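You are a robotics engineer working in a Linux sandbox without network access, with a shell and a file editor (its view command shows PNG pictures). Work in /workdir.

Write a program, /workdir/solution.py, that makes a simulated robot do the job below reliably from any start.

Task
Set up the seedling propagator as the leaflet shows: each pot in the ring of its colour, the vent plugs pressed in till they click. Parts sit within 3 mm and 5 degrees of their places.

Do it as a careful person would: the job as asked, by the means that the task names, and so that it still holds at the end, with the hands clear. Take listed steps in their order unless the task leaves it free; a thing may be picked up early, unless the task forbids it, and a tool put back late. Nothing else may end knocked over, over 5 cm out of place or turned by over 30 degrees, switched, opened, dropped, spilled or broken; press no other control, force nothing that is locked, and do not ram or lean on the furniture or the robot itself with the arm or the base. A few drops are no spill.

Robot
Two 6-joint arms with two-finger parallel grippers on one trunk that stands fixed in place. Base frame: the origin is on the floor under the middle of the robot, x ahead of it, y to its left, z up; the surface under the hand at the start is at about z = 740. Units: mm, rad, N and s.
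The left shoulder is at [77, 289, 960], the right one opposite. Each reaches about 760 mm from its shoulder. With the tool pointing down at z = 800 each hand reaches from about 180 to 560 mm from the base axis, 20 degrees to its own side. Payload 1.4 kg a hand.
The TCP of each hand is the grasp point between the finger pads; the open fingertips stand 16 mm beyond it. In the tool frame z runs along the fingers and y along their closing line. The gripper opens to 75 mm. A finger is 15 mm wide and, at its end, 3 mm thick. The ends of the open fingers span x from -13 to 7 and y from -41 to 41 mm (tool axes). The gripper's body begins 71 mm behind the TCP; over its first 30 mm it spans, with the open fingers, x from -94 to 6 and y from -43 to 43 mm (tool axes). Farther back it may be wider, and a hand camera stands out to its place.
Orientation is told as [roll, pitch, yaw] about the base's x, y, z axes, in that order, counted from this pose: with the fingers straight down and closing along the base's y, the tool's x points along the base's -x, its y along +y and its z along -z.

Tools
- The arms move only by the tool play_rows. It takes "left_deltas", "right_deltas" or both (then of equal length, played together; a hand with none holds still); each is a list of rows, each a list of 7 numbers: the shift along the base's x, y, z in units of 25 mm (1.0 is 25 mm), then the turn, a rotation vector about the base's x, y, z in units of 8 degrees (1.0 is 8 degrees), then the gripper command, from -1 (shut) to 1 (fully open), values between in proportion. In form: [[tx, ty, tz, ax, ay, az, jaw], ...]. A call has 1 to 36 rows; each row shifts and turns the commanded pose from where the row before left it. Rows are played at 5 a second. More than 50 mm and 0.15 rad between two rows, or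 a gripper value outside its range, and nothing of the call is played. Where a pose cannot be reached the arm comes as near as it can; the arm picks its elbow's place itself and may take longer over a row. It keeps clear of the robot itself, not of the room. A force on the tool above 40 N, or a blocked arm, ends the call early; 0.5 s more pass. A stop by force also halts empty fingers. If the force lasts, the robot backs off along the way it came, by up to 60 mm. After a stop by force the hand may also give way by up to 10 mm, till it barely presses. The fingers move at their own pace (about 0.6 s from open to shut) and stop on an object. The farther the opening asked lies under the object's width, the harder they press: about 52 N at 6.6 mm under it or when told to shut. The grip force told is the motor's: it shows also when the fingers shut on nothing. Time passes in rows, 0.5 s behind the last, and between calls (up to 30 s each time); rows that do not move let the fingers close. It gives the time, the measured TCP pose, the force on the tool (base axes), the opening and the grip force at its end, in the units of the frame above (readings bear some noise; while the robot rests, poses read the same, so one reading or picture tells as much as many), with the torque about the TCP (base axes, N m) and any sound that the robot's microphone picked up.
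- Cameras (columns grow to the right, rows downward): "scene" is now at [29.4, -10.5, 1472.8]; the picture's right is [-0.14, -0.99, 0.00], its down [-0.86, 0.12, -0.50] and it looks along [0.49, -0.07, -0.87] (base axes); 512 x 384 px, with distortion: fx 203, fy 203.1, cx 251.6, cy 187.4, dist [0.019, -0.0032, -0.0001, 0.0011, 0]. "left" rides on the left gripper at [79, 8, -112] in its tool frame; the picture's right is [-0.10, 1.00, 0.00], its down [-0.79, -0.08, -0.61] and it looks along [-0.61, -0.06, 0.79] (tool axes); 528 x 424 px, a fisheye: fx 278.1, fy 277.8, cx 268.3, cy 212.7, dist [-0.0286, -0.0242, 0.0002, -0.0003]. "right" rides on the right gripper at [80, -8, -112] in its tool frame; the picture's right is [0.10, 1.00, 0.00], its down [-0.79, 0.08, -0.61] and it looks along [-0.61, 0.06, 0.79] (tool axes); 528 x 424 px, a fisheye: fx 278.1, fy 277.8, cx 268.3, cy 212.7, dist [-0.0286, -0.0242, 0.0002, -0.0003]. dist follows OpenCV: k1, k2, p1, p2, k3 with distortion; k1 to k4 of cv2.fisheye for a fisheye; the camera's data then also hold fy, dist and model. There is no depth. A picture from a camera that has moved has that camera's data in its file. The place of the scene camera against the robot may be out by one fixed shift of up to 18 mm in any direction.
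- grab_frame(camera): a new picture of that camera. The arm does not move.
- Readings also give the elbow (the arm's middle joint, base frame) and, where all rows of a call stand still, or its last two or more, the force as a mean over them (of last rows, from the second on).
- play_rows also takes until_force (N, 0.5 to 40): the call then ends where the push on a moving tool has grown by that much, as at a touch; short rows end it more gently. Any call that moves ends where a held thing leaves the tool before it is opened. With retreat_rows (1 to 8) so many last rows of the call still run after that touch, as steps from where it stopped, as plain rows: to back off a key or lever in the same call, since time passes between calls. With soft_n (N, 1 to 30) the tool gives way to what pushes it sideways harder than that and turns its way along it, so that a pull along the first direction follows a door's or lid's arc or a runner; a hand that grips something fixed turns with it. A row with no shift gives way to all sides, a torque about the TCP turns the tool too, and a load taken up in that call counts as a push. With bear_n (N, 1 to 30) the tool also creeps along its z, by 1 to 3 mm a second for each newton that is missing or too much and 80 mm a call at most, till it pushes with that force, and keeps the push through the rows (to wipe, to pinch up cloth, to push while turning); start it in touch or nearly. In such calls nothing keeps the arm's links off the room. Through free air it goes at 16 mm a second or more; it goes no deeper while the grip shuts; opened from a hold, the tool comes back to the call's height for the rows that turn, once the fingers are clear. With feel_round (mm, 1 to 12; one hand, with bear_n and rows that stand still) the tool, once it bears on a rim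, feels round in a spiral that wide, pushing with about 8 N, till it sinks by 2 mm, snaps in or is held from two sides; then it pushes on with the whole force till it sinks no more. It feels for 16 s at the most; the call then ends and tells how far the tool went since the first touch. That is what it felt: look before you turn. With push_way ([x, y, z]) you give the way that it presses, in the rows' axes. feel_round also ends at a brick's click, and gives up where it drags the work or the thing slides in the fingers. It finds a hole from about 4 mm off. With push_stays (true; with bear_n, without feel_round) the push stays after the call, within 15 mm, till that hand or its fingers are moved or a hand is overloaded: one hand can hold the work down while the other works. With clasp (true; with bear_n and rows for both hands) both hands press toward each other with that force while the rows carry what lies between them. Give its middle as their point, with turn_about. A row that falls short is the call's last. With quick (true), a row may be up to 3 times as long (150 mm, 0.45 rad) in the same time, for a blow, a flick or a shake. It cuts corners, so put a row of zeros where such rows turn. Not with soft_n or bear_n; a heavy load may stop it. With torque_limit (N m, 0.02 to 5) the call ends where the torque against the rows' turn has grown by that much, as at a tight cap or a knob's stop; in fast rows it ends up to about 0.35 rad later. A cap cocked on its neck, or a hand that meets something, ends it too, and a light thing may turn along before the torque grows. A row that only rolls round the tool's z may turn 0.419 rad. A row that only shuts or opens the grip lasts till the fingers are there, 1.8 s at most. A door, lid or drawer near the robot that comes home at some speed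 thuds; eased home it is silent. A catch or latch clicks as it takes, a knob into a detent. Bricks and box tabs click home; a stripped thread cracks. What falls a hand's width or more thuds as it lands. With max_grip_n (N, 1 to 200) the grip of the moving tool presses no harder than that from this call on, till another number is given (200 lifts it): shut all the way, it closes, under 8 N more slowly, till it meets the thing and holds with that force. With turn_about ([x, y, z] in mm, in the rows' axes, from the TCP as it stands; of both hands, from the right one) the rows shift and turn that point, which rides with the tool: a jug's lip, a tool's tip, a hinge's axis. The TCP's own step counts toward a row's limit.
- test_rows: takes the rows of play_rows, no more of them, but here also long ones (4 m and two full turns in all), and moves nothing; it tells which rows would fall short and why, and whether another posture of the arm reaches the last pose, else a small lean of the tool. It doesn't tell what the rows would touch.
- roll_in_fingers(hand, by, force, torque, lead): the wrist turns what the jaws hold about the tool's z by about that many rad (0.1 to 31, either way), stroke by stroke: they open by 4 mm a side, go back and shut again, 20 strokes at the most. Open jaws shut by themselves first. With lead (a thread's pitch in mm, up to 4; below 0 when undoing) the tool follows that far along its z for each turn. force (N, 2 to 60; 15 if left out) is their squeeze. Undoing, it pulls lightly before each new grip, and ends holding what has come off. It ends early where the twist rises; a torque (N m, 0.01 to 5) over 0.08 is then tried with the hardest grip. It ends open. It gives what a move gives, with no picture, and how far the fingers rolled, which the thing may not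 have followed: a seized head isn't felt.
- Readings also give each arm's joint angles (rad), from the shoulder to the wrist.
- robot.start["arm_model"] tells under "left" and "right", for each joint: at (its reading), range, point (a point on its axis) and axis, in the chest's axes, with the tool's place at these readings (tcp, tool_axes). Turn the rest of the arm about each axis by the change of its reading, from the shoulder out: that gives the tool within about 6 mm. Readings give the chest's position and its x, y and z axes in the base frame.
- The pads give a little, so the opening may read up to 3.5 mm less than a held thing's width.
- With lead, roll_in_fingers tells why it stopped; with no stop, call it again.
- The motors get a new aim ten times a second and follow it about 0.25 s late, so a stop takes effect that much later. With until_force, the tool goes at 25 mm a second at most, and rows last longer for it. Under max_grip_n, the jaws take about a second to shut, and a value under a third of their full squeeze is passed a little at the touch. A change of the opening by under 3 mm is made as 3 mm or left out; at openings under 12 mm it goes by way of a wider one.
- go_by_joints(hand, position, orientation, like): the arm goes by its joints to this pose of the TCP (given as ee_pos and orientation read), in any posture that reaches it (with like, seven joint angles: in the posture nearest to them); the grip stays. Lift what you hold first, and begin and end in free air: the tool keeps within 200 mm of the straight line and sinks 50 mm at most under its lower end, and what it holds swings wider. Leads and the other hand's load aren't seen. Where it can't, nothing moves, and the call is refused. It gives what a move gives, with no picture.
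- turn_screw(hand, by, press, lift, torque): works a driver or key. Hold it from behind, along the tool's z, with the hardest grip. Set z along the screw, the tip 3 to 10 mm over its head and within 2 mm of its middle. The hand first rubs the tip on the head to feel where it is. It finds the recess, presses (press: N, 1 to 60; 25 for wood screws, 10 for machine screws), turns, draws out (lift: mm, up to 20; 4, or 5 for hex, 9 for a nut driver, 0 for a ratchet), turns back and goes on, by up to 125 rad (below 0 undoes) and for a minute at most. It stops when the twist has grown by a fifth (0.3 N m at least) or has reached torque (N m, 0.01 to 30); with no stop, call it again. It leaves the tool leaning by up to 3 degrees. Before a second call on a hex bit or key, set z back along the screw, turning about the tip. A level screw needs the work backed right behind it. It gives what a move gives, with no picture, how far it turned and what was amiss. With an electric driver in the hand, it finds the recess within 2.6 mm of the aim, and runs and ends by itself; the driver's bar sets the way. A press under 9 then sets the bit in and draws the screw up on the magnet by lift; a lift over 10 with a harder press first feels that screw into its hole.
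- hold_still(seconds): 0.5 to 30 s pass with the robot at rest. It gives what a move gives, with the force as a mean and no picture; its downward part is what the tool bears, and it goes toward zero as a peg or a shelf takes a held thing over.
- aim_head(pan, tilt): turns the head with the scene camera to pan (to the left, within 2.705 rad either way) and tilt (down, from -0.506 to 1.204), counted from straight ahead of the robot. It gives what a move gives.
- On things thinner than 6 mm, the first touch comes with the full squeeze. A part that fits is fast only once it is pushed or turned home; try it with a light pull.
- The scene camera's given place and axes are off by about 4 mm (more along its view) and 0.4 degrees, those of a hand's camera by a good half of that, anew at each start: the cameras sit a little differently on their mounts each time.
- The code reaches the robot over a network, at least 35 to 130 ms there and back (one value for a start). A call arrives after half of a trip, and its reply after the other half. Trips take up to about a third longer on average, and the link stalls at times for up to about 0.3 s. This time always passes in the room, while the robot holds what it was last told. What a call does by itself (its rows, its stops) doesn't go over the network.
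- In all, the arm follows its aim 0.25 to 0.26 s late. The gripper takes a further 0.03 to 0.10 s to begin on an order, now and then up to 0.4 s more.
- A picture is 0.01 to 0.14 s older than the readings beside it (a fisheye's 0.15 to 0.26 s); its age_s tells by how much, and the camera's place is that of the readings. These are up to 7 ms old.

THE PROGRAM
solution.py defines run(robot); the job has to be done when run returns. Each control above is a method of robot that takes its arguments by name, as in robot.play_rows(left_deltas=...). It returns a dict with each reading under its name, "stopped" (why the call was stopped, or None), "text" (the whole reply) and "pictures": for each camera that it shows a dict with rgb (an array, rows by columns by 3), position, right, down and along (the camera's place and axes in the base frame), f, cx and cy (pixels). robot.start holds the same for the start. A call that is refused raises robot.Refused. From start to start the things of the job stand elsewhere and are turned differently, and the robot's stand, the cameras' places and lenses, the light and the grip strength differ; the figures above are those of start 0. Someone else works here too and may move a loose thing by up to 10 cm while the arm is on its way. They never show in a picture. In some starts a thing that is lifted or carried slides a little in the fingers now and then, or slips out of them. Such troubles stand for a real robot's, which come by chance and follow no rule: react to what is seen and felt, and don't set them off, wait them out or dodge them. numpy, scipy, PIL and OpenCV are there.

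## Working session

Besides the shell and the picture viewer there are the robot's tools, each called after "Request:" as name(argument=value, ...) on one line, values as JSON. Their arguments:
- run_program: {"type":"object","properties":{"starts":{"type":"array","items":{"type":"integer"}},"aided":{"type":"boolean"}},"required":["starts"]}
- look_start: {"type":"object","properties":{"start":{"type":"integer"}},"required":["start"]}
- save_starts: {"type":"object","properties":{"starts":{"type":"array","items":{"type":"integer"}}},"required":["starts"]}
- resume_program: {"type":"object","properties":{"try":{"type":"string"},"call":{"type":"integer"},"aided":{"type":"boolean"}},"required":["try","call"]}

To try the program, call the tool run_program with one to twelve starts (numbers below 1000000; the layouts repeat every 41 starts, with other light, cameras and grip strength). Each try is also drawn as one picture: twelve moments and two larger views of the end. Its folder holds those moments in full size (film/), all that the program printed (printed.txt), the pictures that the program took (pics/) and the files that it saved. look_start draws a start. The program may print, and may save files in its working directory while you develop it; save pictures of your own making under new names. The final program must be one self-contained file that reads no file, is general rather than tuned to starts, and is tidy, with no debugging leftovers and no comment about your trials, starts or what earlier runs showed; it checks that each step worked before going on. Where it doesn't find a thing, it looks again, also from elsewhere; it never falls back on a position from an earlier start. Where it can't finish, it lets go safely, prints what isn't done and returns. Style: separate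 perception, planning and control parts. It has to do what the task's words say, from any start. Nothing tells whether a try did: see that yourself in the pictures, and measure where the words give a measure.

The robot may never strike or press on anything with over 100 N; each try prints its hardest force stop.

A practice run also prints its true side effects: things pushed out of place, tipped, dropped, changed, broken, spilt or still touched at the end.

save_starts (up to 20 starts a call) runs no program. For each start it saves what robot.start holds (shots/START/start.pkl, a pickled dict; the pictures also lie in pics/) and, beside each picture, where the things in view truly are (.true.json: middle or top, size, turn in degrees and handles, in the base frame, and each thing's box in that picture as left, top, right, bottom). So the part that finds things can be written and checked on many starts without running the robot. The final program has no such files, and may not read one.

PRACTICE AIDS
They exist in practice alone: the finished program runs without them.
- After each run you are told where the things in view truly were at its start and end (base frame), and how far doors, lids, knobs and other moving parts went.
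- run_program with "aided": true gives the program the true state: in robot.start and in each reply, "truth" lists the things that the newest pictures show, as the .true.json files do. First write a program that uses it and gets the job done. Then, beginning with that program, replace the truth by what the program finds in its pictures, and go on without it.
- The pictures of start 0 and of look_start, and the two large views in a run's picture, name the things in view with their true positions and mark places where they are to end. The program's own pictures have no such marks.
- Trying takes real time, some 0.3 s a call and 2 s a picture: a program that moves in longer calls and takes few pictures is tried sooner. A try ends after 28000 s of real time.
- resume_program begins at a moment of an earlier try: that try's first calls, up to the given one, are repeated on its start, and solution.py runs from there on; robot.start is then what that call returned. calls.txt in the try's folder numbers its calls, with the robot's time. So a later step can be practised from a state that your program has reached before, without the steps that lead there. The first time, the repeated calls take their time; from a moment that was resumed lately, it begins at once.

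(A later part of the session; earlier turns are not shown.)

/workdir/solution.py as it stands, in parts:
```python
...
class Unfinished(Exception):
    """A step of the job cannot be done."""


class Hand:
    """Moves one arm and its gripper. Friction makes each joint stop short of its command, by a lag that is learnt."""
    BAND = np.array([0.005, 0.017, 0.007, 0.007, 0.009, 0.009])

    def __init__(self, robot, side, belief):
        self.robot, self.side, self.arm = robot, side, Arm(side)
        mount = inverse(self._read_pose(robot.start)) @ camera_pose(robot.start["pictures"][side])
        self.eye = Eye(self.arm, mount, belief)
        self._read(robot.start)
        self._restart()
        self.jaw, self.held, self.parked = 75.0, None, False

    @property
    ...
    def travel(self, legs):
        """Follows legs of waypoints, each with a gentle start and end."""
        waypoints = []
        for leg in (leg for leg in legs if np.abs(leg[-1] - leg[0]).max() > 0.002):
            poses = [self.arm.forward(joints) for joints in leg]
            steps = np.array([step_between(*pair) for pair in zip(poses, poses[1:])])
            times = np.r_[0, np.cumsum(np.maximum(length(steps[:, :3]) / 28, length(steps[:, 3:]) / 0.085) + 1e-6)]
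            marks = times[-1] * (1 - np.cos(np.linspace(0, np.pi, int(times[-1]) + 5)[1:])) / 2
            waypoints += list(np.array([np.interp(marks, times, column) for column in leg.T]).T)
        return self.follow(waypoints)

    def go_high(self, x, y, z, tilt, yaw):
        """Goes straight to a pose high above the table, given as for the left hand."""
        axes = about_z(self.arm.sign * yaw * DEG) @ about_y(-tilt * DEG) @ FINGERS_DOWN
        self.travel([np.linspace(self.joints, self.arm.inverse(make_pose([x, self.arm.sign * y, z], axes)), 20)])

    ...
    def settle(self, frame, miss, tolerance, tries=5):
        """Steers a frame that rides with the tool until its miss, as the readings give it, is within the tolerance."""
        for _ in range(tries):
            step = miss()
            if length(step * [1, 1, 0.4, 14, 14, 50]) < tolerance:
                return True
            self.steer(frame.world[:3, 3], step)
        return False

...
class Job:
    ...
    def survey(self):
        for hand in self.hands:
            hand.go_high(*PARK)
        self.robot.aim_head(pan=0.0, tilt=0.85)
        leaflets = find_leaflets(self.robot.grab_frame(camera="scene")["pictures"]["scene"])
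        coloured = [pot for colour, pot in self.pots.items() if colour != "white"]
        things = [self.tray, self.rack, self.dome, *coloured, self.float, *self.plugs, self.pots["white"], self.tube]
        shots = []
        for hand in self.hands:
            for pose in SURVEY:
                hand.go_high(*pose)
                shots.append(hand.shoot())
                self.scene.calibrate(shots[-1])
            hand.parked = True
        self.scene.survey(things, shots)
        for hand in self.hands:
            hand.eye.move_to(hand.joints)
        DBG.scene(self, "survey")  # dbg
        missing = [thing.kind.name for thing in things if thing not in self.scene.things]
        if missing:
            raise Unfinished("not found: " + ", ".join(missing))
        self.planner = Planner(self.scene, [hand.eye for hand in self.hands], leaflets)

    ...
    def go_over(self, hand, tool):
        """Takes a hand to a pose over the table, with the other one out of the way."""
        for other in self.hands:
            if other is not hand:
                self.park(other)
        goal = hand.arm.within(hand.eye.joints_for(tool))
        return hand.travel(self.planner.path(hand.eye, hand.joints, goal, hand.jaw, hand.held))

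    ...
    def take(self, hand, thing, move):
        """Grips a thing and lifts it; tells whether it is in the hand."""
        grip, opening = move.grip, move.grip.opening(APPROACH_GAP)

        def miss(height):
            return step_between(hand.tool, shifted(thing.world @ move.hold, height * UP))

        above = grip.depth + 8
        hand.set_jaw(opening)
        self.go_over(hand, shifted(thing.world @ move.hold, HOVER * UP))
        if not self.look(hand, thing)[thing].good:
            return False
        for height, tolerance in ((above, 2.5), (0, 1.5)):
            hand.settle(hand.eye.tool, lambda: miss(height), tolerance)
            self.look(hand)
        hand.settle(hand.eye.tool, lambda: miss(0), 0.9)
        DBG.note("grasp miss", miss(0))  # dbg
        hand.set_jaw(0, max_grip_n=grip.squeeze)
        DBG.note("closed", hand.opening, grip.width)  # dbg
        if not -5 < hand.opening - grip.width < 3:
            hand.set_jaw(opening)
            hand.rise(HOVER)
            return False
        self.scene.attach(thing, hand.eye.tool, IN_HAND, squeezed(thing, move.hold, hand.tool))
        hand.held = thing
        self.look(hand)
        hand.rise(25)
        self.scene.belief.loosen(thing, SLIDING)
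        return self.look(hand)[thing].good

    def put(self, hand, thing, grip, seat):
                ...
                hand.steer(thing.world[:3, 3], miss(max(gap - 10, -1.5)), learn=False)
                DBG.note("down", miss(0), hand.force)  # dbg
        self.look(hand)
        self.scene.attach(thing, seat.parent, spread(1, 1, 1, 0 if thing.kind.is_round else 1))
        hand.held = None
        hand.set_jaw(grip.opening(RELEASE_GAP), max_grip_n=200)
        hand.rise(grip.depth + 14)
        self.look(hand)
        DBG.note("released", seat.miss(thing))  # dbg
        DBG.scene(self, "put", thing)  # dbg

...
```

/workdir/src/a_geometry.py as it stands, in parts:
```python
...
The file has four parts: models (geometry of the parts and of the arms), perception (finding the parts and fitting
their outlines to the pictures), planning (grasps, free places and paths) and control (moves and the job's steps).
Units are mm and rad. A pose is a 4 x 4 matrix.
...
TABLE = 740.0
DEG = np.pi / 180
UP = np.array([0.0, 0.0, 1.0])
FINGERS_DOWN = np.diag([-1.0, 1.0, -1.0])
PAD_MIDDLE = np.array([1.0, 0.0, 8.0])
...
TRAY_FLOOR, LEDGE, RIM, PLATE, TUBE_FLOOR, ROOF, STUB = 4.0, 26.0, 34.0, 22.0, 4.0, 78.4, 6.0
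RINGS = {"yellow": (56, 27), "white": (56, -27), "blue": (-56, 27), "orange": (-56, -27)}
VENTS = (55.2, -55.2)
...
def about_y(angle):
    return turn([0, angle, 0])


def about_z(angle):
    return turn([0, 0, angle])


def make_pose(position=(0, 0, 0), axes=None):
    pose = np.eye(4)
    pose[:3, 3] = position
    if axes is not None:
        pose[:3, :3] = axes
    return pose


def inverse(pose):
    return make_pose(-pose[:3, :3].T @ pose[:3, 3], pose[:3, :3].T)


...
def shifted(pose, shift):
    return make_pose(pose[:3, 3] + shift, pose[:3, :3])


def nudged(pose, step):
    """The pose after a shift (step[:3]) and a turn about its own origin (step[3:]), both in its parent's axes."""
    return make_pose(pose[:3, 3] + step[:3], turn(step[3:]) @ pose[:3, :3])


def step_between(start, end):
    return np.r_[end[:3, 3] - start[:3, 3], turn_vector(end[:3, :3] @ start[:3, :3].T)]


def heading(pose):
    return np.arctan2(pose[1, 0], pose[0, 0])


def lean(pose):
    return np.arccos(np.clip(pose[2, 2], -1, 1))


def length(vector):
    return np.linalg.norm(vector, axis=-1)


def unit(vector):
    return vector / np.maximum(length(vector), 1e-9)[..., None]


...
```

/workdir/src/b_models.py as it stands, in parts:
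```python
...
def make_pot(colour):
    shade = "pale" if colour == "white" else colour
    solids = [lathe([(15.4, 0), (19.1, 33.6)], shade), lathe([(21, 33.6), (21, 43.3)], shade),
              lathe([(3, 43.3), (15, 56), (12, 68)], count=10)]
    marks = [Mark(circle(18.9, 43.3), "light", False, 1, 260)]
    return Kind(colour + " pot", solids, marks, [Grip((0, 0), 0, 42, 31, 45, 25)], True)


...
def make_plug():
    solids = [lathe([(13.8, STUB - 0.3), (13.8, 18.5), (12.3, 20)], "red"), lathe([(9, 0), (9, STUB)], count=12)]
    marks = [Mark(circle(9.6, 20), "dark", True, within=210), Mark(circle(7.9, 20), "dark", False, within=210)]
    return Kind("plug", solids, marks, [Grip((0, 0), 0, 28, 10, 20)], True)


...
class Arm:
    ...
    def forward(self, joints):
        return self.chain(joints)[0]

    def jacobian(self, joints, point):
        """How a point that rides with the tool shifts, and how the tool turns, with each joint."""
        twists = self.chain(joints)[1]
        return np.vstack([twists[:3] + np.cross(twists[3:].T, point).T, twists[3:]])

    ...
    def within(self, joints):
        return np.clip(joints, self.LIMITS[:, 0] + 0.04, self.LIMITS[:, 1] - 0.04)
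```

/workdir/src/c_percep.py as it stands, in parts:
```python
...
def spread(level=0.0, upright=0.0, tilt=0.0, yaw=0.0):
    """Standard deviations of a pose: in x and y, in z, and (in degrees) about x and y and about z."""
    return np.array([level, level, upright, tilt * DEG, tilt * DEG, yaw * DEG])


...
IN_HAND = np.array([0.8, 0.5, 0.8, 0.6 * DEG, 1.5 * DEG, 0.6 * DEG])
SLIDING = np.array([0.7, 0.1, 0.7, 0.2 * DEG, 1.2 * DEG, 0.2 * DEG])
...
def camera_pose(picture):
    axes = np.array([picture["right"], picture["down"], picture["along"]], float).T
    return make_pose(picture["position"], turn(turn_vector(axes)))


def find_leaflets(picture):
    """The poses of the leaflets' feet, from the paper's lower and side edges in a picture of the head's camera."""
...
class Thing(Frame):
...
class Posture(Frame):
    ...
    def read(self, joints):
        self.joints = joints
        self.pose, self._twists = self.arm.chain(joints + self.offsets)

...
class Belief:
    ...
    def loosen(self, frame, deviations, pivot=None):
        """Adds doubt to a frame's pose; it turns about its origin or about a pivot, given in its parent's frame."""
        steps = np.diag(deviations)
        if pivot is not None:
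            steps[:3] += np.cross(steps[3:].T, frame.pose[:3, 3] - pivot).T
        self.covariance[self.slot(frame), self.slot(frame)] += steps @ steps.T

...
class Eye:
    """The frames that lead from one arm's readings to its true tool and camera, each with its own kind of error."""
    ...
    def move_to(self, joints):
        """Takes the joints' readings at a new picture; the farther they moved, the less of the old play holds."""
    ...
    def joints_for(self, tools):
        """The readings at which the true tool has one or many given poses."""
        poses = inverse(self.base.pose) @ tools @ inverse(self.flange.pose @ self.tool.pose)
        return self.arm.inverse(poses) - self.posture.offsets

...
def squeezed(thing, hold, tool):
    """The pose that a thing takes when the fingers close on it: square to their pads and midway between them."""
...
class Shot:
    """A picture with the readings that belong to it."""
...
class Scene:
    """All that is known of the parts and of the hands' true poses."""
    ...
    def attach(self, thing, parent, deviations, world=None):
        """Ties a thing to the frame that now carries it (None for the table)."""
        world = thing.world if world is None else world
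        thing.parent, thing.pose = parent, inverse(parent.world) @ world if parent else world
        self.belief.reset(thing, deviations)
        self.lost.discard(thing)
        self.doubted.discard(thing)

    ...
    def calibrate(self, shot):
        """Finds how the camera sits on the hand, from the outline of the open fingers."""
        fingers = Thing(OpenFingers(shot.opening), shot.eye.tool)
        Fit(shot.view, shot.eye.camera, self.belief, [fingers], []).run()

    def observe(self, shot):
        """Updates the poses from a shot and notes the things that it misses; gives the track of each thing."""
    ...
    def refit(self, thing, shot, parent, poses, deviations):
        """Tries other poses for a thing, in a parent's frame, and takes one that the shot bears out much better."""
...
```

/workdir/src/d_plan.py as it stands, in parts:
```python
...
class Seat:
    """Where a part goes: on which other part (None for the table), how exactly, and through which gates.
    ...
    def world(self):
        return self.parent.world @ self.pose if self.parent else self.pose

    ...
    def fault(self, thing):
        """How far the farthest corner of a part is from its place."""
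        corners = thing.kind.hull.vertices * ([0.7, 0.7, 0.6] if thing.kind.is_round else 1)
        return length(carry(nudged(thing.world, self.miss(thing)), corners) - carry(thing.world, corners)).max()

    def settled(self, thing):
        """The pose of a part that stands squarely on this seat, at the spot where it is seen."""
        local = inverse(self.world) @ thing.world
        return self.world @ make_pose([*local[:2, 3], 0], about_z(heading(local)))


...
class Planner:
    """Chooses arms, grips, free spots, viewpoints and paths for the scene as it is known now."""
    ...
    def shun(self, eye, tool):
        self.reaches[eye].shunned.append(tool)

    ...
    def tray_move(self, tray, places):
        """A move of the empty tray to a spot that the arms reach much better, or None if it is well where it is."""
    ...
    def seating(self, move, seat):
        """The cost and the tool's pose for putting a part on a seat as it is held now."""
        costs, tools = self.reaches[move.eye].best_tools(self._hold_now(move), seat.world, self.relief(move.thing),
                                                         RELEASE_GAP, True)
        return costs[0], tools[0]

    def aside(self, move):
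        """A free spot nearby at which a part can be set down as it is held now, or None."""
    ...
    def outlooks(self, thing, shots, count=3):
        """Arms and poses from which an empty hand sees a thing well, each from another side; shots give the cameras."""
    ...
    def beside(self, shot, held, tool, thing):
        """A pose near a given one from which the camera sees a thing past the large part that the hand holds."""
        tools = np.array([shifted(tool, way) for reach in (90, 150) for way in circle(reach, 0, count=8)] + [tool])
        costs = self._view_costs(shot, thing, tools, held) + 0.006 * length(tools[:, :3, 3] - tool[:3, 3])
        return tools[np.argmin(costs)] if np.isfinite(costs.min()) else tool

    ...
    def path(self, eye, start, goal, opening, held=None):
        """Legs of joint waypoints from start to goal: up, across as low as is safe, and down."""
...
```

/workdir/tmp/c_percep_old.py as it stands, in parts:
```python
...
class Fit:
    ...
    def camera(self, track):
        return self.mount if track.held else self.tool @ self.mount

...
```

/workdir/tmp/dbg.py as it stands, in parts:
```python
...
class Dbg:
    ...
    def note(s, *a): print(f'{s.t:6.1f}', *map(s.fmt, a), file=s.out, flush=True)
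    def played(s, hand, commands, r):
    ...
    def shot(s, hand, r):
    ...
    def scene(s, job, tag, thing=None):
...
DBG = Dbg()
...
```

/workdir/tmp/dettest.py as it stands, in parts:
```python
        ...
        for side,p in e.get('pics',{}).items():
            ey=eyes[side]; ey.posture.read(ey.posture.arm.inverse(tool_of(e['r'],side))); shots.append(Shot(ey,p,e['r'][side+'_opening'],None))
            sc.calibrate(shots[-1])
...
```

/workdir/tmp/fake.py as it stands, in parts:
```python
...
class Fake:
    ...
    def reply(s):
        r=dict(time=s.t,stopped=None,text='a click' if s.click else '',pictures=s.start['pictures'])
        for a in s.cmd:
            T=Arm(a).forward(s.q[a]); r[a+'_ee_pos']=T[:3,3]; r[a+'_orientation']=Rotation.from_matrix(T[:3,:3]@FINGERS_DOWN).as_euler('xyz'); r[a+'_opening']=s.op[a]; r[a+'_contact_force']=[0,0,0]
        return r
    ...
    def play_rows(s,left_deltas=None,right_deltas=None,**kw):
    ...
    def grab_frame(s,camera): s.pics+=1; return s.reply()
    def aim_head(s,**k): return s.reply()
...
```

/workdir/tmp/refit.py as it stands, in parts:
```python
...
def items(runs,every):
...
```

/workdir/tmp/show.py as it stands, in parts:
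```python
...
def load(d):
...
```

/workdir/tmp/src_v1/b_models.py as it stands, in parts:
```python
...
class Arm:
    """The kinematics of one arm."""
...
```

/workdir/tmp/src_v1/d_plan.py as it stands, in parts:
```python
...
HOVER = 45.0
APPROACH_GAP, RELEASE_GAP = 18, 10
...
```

```bash
cd /workdir && cat > src/e_control.py <<'EOF'


# ======================================================================================================================
# Control
# ======================================================================================================================

# Poses of the left hand (mirrored for the right) high above the table: x, y, z, tilt and yaw in degrees.
PARK = (230, 430, 1000, 0, 0)
SURVEYS = [[(430, 400, 970, 10, 0), (500, 250, 970, 15, 0), (400, 160, 970, 10, -10), (230, 120, 980, 0, -10), PARK],
           [(320, 540, 950, 0, 40), (500, 470, 950, 30, 0), (540, 330, 950, 30, -25), (500, 90, 950, 25, -10),
            (330, 60, 940, 5, -55), (290, 270, 950, -10, 0), PARK]]
# What a miss counts for (in mm) for each mm or rad along and about x, y and z.
MISS_WEIGHTS = np.array([1, 1, 0.4, 20, 20, 70])
# Where a part is tried in turn when it catches on a rim: mm along and across the line of sight.
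PECKS = [(0, 0), (0, 0), (1.5, 0), (-1.5, 0), (0, 1.3), (0, -1.3), (2.8, 0), (-2.8, 0)]
MAX_ROUNDS, MAX_FAILURES = 70, 7


class Mishap(Exception):
    """A move went wrong, and the job goes on from how things stand now."""


class Unfinished(Exception):
    """A step of the job cannot be done."""


def raised(step, height):
    return step + np.r_[height * UP, 0, 0, 0]


class Hand:
    """Moves one arm and its gripper.

    Friction lets each joint rest anywhere in a band around its command. The band's middle drifts and is learnt.
    """
    BAND = np.array([0.0025, 0.019, 0.008, 0.006, 0.005, 0.004])
    STRIDE = 3.5

    def __init__(self, robot, side, belief):
        self.robot, self.side, self.arm = robot, side, Arm(side)
        mount = inverse(self._read_pose(robot.start)) @ camera_pose(robot.start["pictures"][side])
        self.eye = Eye(self.arm, mount, belief)
        self.jaw, self.parked, self.clicked, self.shot = 75.0, False, False, None
        self.move, self.width = None, 0.0
        self._read(robot.start)
        self.command, self.middle = self.joints, np.zeros(6)

    @property
    def tool(self):
        return self.eye.tool.world

    @property
    def held(self):
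        return self.move.thing if self.move else None

    def _read_pose(self, reply):
        axes = Rotation.from_euler("xyz", reply[self.side + "_orientation"]).as_matrix() @ FINGERS_DOWN
        return make_pose(reply[self.side + "_ee_pos"], axes)

    def _read(self, reply):
        self.joints = self.arm.inverse(self._read_pose(reply))
        self.opening, self.force = reply[self.side + "_opening"], np.array(reply[self.side + "_contact_force"])
        self.clicked |= any(word in str(reply.get("heard")) for word in ("snap", "click"))
        self.eye.posture.read(self.joints)

    def play(self, commands, rests=1, **options):
        """Plays commands for the joints, one a row."""
        rows, last = [], self.arm.forward(self.command)
        for pose in map(self.arm.forward, commands):
            step = step_between(last, pose)
            parts = int(max(length(step[:3]) / 48, length(step[3:]) / 0.14)) + 1
            rows, last = rows + [[*step[:3] / 25 / parts, *step[3:] / (8 * DEG) / parts]] * parts, pose
        rows = [[*map(float, row), self.jaw / 37.5 - 1] for row in rows + [[0] * 6] * rests]
        self.parked = False
        for first in range(0, len(rows), 36):
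            reply = self.robot.play_rows(**{self.side + "_deltas": rows[first:first + 36]}, **options)
            self._read(reply)
            DBG.played(self, commands, reply)  # dbg
            if reply["stopped"]:
                self.command = self.joints
                raise Mishap(f"the {self.side} arm was stopped ({reply['stopped']})")
        self.command = commands[-1] if len(commands) else self.command

    def follow(self, waypoints, learn=True):
        """Takes the joints through waypoints, with the command of each moving joint at the leading end of its band."""
        commands, last, ways = [], self.joints, np.zeros(6)
        for joints in waypoints:
            moving = np.abs(joints - last) > 0.0004
            ways, last = np.where(moving, np.sign(joints - last), ways), np.where(moving, joints, last)
            commands.append(np.clip(last + self.middle + ways * self.BAND, *self.arm.LIMITS.T + [[0.005], [-0.005]]))
        self.play(commands)
        lag = self.command - self.joints
        if np.abs(lag).max() > 0.09:
            self.command = self.joints
        elif learn:
            self.middle = np.clip(self.middle + 0.4 * np.abs(ways) * (lag - ways * self.BAND - self.middle), -0.04, 0.04)
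        if self.held and self.opening < self.width - 3.5:
            raise Mishap(f"the {self.held.kind.name} slipped")

    def relax(self):
        """Stops pushing on whatever the hand touches."""
        self.follow([self.joints])

    def travel(self, legs):
        """Follows legs of waypoints, each with a gentle start and end."""
        waypoints = [self.joints]
        for leg in (leg for leg in legs if np.abs(leg[-1] - leg[0]).max() > 0.002):
            poses = [self.arm.forward(joints) for joints in leg]
            steps = np.array([step_between(*pair) for pair in zip(poses, poses[1:])])
            times = np.r_[0, np.cumsum(np.maximum(length(steps[:, :3]) / 28, length(steps[:, 3:]) / 0.085) + 1e-6)]
            marks = times[-1] * (1 - np.cos(np.linspace(0, np.pi, int(times[-1]) + 5)[1:])) / 2
            waypoints += list(np.array([np.interp(marks, times, column) for column in leg.T]).T)
        self.follow(waypoints)

    def go_high(self, x, y, z, tilt, yaw):
        """Goes straight to a pose high above the table, given as for the left hand."""
        axes = about_z(self.arm.sign * yaw * DEG) @ about_y(-tilt * DEG) @ FINGERS_DOWN
        self.travel([np.linspace(self.joints, self.arm.inverse(make_pose([x, self.arm.sign * y, z], axes)), 20)])

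    def steer(self, frame, step, spare_shoulder=False, learn=True):
        """Shifts a frame that rides with the tool, and turns the tool about it.

        The shoulder's joint sticks and then jumps, so small steps are left to the others, at the cost of a slight lean.
        """
        point = frame.world[:3, 3]
        if length(step[:3]) > 9 and not spare_shoulder or length(step[3:]) > 0.06:
            pivot, count = make_pose(point), int(max(length(step[:3]) / 11, length(step[3:]) / 0.04)) + 2
            tools = [nudged(pivot, step * k / count) @ inverse(pivot) @ self.tool for k in range(1, count + 1)]
            waypoints = self.arm.within(self.eye.joints_for(np.array(tools)))
        else:
            weights = np.array([1, 1, 1, 25, 25, 60])
            slopes = self.arm.jacobian(self.joints + self.eye.posture.offsets, point) * weights[:, None]
            change = np.linalg.solve(slopes.T @ slopes + 4 * np.eye(6), slopes.T @ (step * weights))
            if spare_shoulder or abs(change[1]) < 0.014:
                slopes[:, 1] = 0
                change = np.linalg.solve(slopes.T @ slopes + 4 * np.eye(6), slopes.T @ (step * weights))
            waypoints = [self.joints + change / 2, self.joints + change]
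        self.follow(waypoints, learn)

    def settle(self, frame, miss, tolerance):
        """Steers a frame that rides with the tool until its miss, as the readings give it, is within the tolerance."""
        for attempt in range(6):
            if length(miss() * MISS_WEIGHTS) < tolerance * (1 + 0.15 * attempt):
                break
            self.steer(frame, miss())

    def lower(self, frame, miss, floor):
        """Lowers a frame in short steps till it is this high above where it has no miss; tells if the way was free."""
        aim = -miss()[2]
        while aim > floor:
            aim = max(aim - self.STRIDE, floor)
            self.steer(frame, raised(miss(), aim), learn=False)
            lag = -miss()[2] - aim
            DBG.note("   lower", aim, miss(), self.force)  # dbg
            if lag > 8 or lag > 2.5 and self.force[2] > 3:
                return False
        return True

    def press(self, frame):
        """Pushes straight down, harder and harder, till something clicks. Each joint leads by its share of the load."""
        start, lead = self.command, self.arm.jacobian(self.joints, frame.world[:3, 3])[2] / -self.arm.STIFFNESS
        force = 0
        while not self.clicked and force < 27:
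            force += 3
            self.play([start + lead * (force - 1.5), start + lead * force])
        DBG.note("pressed", force, self.force, self.clicked)  # dbg
        self.play([start + lead * force * k / 3 for k in (2, 1, 0)])
        return self.clicked

    def rise(self, height):
        if height > 3:
            self.steer(self.eye.tool, raised(np.zeros(6), height))

    def set_jaw(self, opening, **options):
        self.jaw = float(opening)
        self.play([], rests=2, **options)

    def shoot(self):
        reply = self.robot.grab_frame(camera=self.side)
        DBG.shot(self, reply)  # dbg
        self.shot = Shot(self.eye, reply["pictures"][self.side], self.opening, self.held)
        return self.shot

    def park(self):
        if not self.parked:
            self.rise(920 - self.tool[2, 3])
            self.go_high(*PARK)
            self.parked = True


class Workplace:
    """Both hands and what they see: looking, searching, taking and putting."""

    def __init__(self, robot, parts):
        self.robot, self.scene, self.planner = robot, Scene(parts), None
        self.hands = {hand.eye: hand for hand in (Hand(robot, side, self.scene.belief) for side in ("left", "right"))}

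    # Moving about

    def park(self, but=None):
        for hand in self.hands.values():
            if hand is not but:
                hand.park()

    def go_over(self, hand, tool, opening=None):
        """Takes a hand to a pose over the table, with the other one out of the way."""
        self.park(but=hand)
        if opening:
            hand.rise(SAFE_HEIGHT - hand.tool[2, 3])
            hand.jaw = float(opening)
        goal = hand.arm.within(hand.eye.joints_for(tool))
        hand.travel(self.planner.path(hand.eye, hand.joints, goal, opening or hand.opening, hand.held))
        if length(step_between(hand.tool, tool) * [1, 1, 1, 150, 150, 150]) > 30:
            self.planner.shun(hand.eye, tool)
            raise Mishap(f"the {hand.side} hand did not get there")

    # Looking

    def begin(self):
        """Finds the leaflets with the head's camera and the parts with those of the hands."""
        self.park()
        self.robot.aim_head(pan=0.0, tilt=0.85)
        leaflets = find_leaflets(self.robot.grab_frame(camera="scene")["pictures"]["scene"])
        self.survey()
        self.planner = Planner(self.scene, list(self.hands), leaflets)

    def survey(self):
        """Looks over the whole table for the lost parts, and again from elsewhere if one is still missing."""
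        shots = []
        for poses in SURVEYS:
            self.park()
            for hand in self.hands.values():
                hand.jaw = 75.0
                for pose in poses:
                    hand.go_high(*pose)
                    shots.append(hand.shoot())
                    self.scene.calibrate(shots[-1])
                hand.parked = True
            self.scene.survey(shots)
            for hand in self.hands.values():
                hand.eye.move_to(hand.joints)
            DBG.scene(self, "survey")  # dbg
            if not self.scene.lost:
                return
        raise Unfinished("not found: " + ", ".join(thing.kind.name for thing in self.scene.lost))

    def look(self, hand, *shifted_things):
        """Takes a picture and updates the scene, allowing for some things having been shifted a little."""
        for thing in shifted_things:
            self.scene.belief.loosen(thing, spread(2.5, 0, 0, 0 if thing.kind.is_round else 1.5))
        tracks = self.scene.observe(hand.shoot())
        DBG.tracks(self, hand, tracks)  # dbg
        return tracks

    def expect(self, hand, thing):
        """Looks at a thing that must be where it was seen last."""
        if not self.look(hand, thing.root)[thing].good:
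            self.scene.doubted.add(thing)
            raise Mishap(f"the {thing.kind.name} is not where it was")

    def check_load(self, hand, *shifted_things):
        """Looks at the held part, which may have slid or turned between the pads."""
        thing = hand.held
        self.scene.belief.loosen(thing, SLIDING, PAD_MIDDLE)
        if self.look(hand, *shifted_things)[thing].match < 0.8:
            poses = [slid(thing.pose, angle * DEG, way) for angle in (-24, -12, 0, 12, 24) for way in (0, 4)]
            found = self.scene.refit(thing, hand.shot, hand.eye.tool, poses, 3 * SLIDING)
            DBG.note("in-hand refit", found)  # dbg
            if found:
                self.scene.observe(hand.shot)
        if thing in self.scene.doubted:
            raise Mishap(f"the {thing.kind.name} does not show in the hand")

    def try_seat(self, hand, thing, seat):
        """Tests in the last picture whether a part has come to rest on its seat after all."""
        pose = inverse(seat.parent.world) @ nudged(thing.world, seat.miss(thing))
        found = self.scene.refit(thing, hand.shot, seat.parent, [pose], thing.kind.play)
        DBG.note("seat refit", found)  # dbg
        return found

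    def search(self, thing, seat):
        """Looks from several sides for a part that a picture has missed: in its place, on its seat and nearby."""
        shots = []
        for eye, tool in self.planner.outlooks(thing, [hand.shot for hand in self.hands.values()]):
            hand = self.hands[eye]
            self.go_over(hand, tool, 75)
            track = self.look(hand, thing.root)[thing]
            if track.convincing or seat and self.try_seat(hand, thing, seat):
                self.scene.doubted.discard(thing)
                return True
            shots.append(hand.shot)
            if self.scene.relocate(thing, shots):
                DBG.note("relocated", thing.kind.name, thing.world[:3, 3])  # dbg
                return True
        return False

    # Taking and putting

    def take(self, move):
        """Grips a part and lifts it."""
        hand, thing, grip = self.hands[move.eye], move.thing, move.grip
        tool, opening = thing.world @ move.hold, grip.opening(APPROACH_GAP)

        def miss(height):
            return lambda: raised(step_between(hand.tool, thing.world @ move.hold), height)

        self.go_over(hand, shifted(tool, max(HOVER, SAFE_HEIGHT - tool[2, 3]) * UP), opening)
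        self.expect(hand, thing)
        for height, tolerance in ((grip.depth + 9, 2.5), (0, 1.6)):
            hand.settle(hand.eye.tool, miss(height), tolerance)
            if self.look(hand)[thing].absent:
                raise Mishap(f"the {thing.kind.name} is not where it was")
        hand.settle(hand.eye.tool, miss(0), 1.0)
        DBG.note("grasp miss", miss(0)())  # dbg
        if length(miss(0)() * MISS_WEIGHTS) < 4:
            hand.set_jaw(0, max_grip_n=grip.squeeze)
        DBG.note("closed", hand.opening, grip.width)  # dbg
        if not -5 < hand.opening - grip.width < 3:
            hand.set_jaw(opening, max_grip_n=200)
            self.planner.shun(hand.eye, tool)
            self.scene.doubted.add(thing)
            raise Mishap(f"the fingers missed the {thing.kind.name}")
        self.scene.attach(thing, hand.eye.tool, IN_HAND, squeezed(thing, move.hold, hand.tool))
        hand.move, hand.width, hand.clicked = move, hand.opening, False
        self.look(hand)
        hand.rise(20)
        self.check_load(hand)

    def put(self, hand, seat):
        """Sets the held part on a seat and lets go of it."""
        thing, (cost, tool) = hand.held, self.planner.seating(hand.move, seat)
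        if not np.isfinite(cost):
            raise Mishap(f"the {thing.kind.name} cannot be put down as it is held")
        if seat.parent and not thing.kind.is_round:
            self.go_over(hand, self.planner.beside(hand.shot, thing, shifted(tool, seat.hover * UP), seat.parent))
            self.expect(hand, seat.parent)
            self.go_over(hand, shifted(self.planner.seating(hand.move, seat)[1], seat.hover * UP))
            self.check_load(hand)
        else:
            self.go_over(hand, shifted(tool, seat.hover * UP))
            self.check_load(hand, *([seat.parent.root] if seat.parent else []))
            if seat.parent and seat.parent.root in self.scene.doubted and seat.parent in self.scene.doubted:
                raise Mishap(f"the {seat.parent.kind.name} is not where it was")
        hand.settle(thing, lambda: raised(seat.miss(thing), seat.hover - 22), 2.5)
        if seat.gates:
            self.guide_in(hand, seat)
        else:
            hand.lower(thing, lambda: seat.miss(thing), -4)
            self.check_load(hand)
        self.let_go(hand, seat)

    def guide_in(self, hand, seat):
        """Lowers the held part through the seat's gates; where it catches it is lifted and tried a little aside."""
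        thing, gates, jams = hand.held, seat.gates, 0
        ahead = unit((seat.world[:3, 3] - hand.eye.camera.world[:3, 3]) * [1, 1, 0])
        for along, across in PECKS:
            offset = np.r_[along * ahead + across * np.cross(UP, ahead), 0, 0, 0]

            def miss():
                return seat.miss(thing) + offset

            for (height, tolerance), (floor, _) in zip(gates, [*gates[1:], (-6, 0)]):
                self.line_up(hand, lambda: raised(miss(), height + 3), tolerance)
                hand.steer(thing, raised(miss(), height - 2.5), spare_shoulder=True, learn=False)
                DBG.note("entered", raised(miss(), height), hand.force)  # dbg
                if not hand.lower(thing, miss, floor + 3):
                    break
            if not hand.clicked:
                self.check_load(hand)
            DBG.note("down", seat.miss(thing), "fault", seat.fault(thing), hand.force)  # dbg
            if hand.clicked or seat.fault(thing) < seat.tolerance and (not thing.kind.snaps or hand.press(thing)):
                return
            left = -seat.miss(thing)[2]
            gates = [gate for gate in seat.gates if gate[0] < left + 7]
            if not gates:
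                gates, jams = [(left, 0.8)], jams + 1
            if jams == 2:
                return
        self.planner.shun(hand.eye, hand.tool)
        raise Mishap(f"the {thing.kind.name} does not go in")

    def line_up(self, hand, miss, tolerance):
        """Steers and looks in turn till a picture shows the held part where it should be."""
        for _ in range(4):
            hand.settle(hand.held, miss, tolerance)
            self.look(hand)
            DBG.note("align", miss())  # dbg
            if length(miss() * MISS_WEIGHTS) < 1.4 * tolerance:
                return
        hand.settle(hand.held, miss, tolerance)

    def let_go(self, hand, seat):
        """Opens the fingers, draws them up and looks at how the part stands."""
        thing, grip = hand.held, hand.move.grip
        hand.relax()
        self.scene.attach(thing, seat.parent, thing.kind.play, seat.settled(thing))
        hand.move = None
        hand.set_jaw(grip.opening(RELEASE_GAP), max_grip_n=200)
        hand.rise(grip.depth + 14)
        if not self.look(hand)[thing].convincing:
            self.scene.doubted.add(thing)
        DBG.note("released", seat.miss(thing), "fault", seat.fault(thing))  # dbg
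        DBG.scene(self, "put", thing)  # dbg

    def empty_hands(self):
        """After a mishap, sets down what a hand still holds and notes what it has lost."""
        for hand in (hand for hand in self.hands.values() if hand.held):
            thing, move = hand.held, hand.move
            hand.play([], rests=4)
            if hand.opening < hand.width / 2:
                place = make_pose([*thing.world[:2, 3], TABLE], about_z(heading(thing.world)))
                self.scene.attach(thing, None, spread(5), place)
                self.scene.doubted.add(thing)
                hand.move = None
            elif hand.clicked:
                self.let_go(hand, move.seat)
            else:
                hand.width = hand.opening
                seat = self.planner.aside(move)
                if seat is None:
                    raise Unfinished(f"there is no room to set the {thing.kind.name} down")
                self.put(hand, seat)

    def end(self):
        """Leaves nothing in the hands and takes them out of the way."""
        for hand in self.hands.values():
            with contextlib.suppress(Mishap, self.robot.Refused):
                if hand.held:
                    thing, below = hand.held, Seat(None, make_pose([*hand.held.world[:2, 3], TABLE]))
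                    hand.move = None
                    hand.lower(thing, lambda: raised(np.zeros(6), below.miss(thing)[2]), -4)
                    hand.set_jaw(min(hand.opening + 14, 75))
            for _ in range(3):
                with contextlib.suppress(Mishap, self.robot.Refused):
                    hand.park()


class Job:
    """The steps of the leaflet, each of them checked before the next begins."""

    def __init__(self, robot):
        tray, rack, dome, tube, gauge = (Thing(make()) for make in (make_tray, make_rack, make_dome, make_tube, make_float))
        pots, plugs = {colour: Thing(make_pot(colour)) for colour in RINGS}, [Thing(kind) for kind in [make_plug()] * 2]
        self.tray, self.plugs, self.steps = tray, plugs, [[rack], [tube], [gauge], list(pots.values()), [dome], plugs]
        self.seats = {rack: Seat(tray, make_pose(TRAY_FLOOR * UP), 3.0, [(LEDGE - TRAY_FLOOR, 1.3), (3.5, 0.6)]),
                      tube: Seat(rack, np.eye(4), 4.5, [(PLATE, 0.6)]),
                      gauge: Seat(tube, make_pose(TUBE_FLOOR * UP), 4.5, [(40, 0.6)]),
                      dome: Seat(tray, make_pose(LEDGE * UP), 4.8, [(48, 2.5), (RIM - LEDGE, 0.8)])}
        for colour, pot in pots.items():
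            self.seats[pot] = Seat(rack, make_pose([*RINGS[colour], 0]), 5.0, [(PLATE, 1.0)])
        for plug, x in zip(plugs, VENTS):
            self.seats[plug] = Seat(dome, make_pose([x, 0, ROOF - STUB]), 4.5, [(STUB, 0.6)])
        plain = [tray, rack, dome, pots["yellow"], pots["blue"], pots["orange"], gauge, *plugs]
        self.place = Workplace(robot, [*plain, pots["white"], tube])
        self.scene, self.done, self.snapped = self.place.scene, set(), set()
        self.failures, self.searches = collections.Counter(), collections.Counter()
        self.tray_is_placed = False

    @property
    def to_do(self):
        return [thing for step in self.steps for thing in step if thing not in self.done]

    def run(self):
        self.place.begin()
        for _ in range(MAX_ROUNDS):
            try:
                self.place.empty_hands()
                self.clear_doubts()
                self.check_seats()
                if self.doubts():
                    continue
                if not self.to_do:
                    return
                self.carry_out(self.next_move())
            except (Mishap, self.place.robot.Refused) as mishap:
                print(f"Trying again: {mishap}.")
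                DBG.note("MISHAP", str(mishap))  # dbg
        raise Unfinished("too much went wrong")

    def doubts(self):
        """The parts that a picture has missed, but for those under the dome and those that were often missed wrongly."""
        covered = [thing for step in self.steps[:4] for thing in step] if self.steps[4][0] in self.done else []
        return [thing for thing in self.scene.parts
                if thing in self.scene.doubted and thing not in covered and self.searches[thing] < 3]

    def clear_doubts(self):
        while self.doubts():
            thing = self.doubts()[0]
            seat, was_done = self.seats.get(thing), thing in self.done
            DBG.note("SEARCH", thing.kind.name); DBG.focus = [thing]  # dbg
            self.searches[thing] += 1
            if self.place.search(thing, seat if seat and thing.parent else None):
                if was_done and thing.parent is not seat.parent:
                    self.done.discard(thing)
            elif was_done:
                self.scene.doubted.discard(thing)
            else:
                self.scene.lost.add(thing)
                self.place.survey()

    def check_seats(self):
        """Ticks off the parts that are seen on their seats. After the last of several, their base is looked over."""
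        for step in self.steps:
            for thing in (thing for thing in step if thing not in self.done):
                seat = self.seats[thing]
                fits = seat.fault(thing) < seat.tolerance * (1 + 0.12 * self.failures[thing])
                if thing.parent is seat.parent and (thing in self.snapped if thing.kind.snaps else fits):
                    self.scene.attach(thing, seat.parent, thing.kind.play * [0.6, 0.6, 0.1, 0.1, 0.1, 0.4],
                                      seat.settled(thing))
                    self.done.add(thing)
                    DBG.note("DONE", thing.kind.name)  # dbg
                    if len(step) > 1 and self.done.issuperset(step):
                        self.scene.doubted.add(seat.parent)
                        self.searches.clear()

    def next_move(self):
        planner = self.place.planner
        if not self.tray_is_placed:
            places = {self.tray: np.eye(4)}
            for thing in self.to_do:
                places[thing] = places[self.seats[thing].parent] @ self.seats[thing].pose
            move = planner.tray_move(self.tray, {thing: places[thing] for thing in self.to_do})
            if move and self.failures[self.tray] < 3:
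                return move
            self.tray_is_placed = True
        things = [thing for thing in next(step for step in self.steps if self.to_do[0] in step) if thing not in self.done]
        choices = [[self.seats[thing] for thing in things]]
        if things == self.plugs:
            choices.append(choices[0][::-1])
        plans = [[planner.move(thing, seat) for thing, seat in zip(things, seats)] for seats in choices]
        best = np.argmin([sum(min(move.cost, 100) for move in plan) for plan in plans])
        self.seats.update(zip(things, choices[best]))
        return min(plans[best], key=lambda move: move.cost)

    def carry_out(self, move):
        thing, hand = move.thing, self.place.hands[move.eye]
        if not np.isfinite(move.cost):
            raise Unfinished(f"there is no way to bring the {thing.kind.name} to its place")
        if self.failures[thing] >= MAX_FAILURES:
            raise Unfinished(f"the {thing.kind.name} could not be fitted")
        DBG.move(thing, move)  # dbg
        self.failures[thing] += 1
        self.searches[thing] = 0
        self.place.take(move)
        try:
            self.place.put(hand, move.seat)
        finally:
            if hand.clicked and thing.kind.snaps:
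                self.snapped.add(thing)
        self.tray_is_placed = True


def run(robot):
    job = Job(robot)
    try:
        job.run()
        print("The propagator is set up.")
    except (Unfinished, Mishap, robot.Refused) as reason:
        print(f"Stopped: {reason}. Not in place: {', '.join(thing.kind.name for thing in job.to_do)}.")
    job.place.end()
EOF
```

```text
(no output)
```

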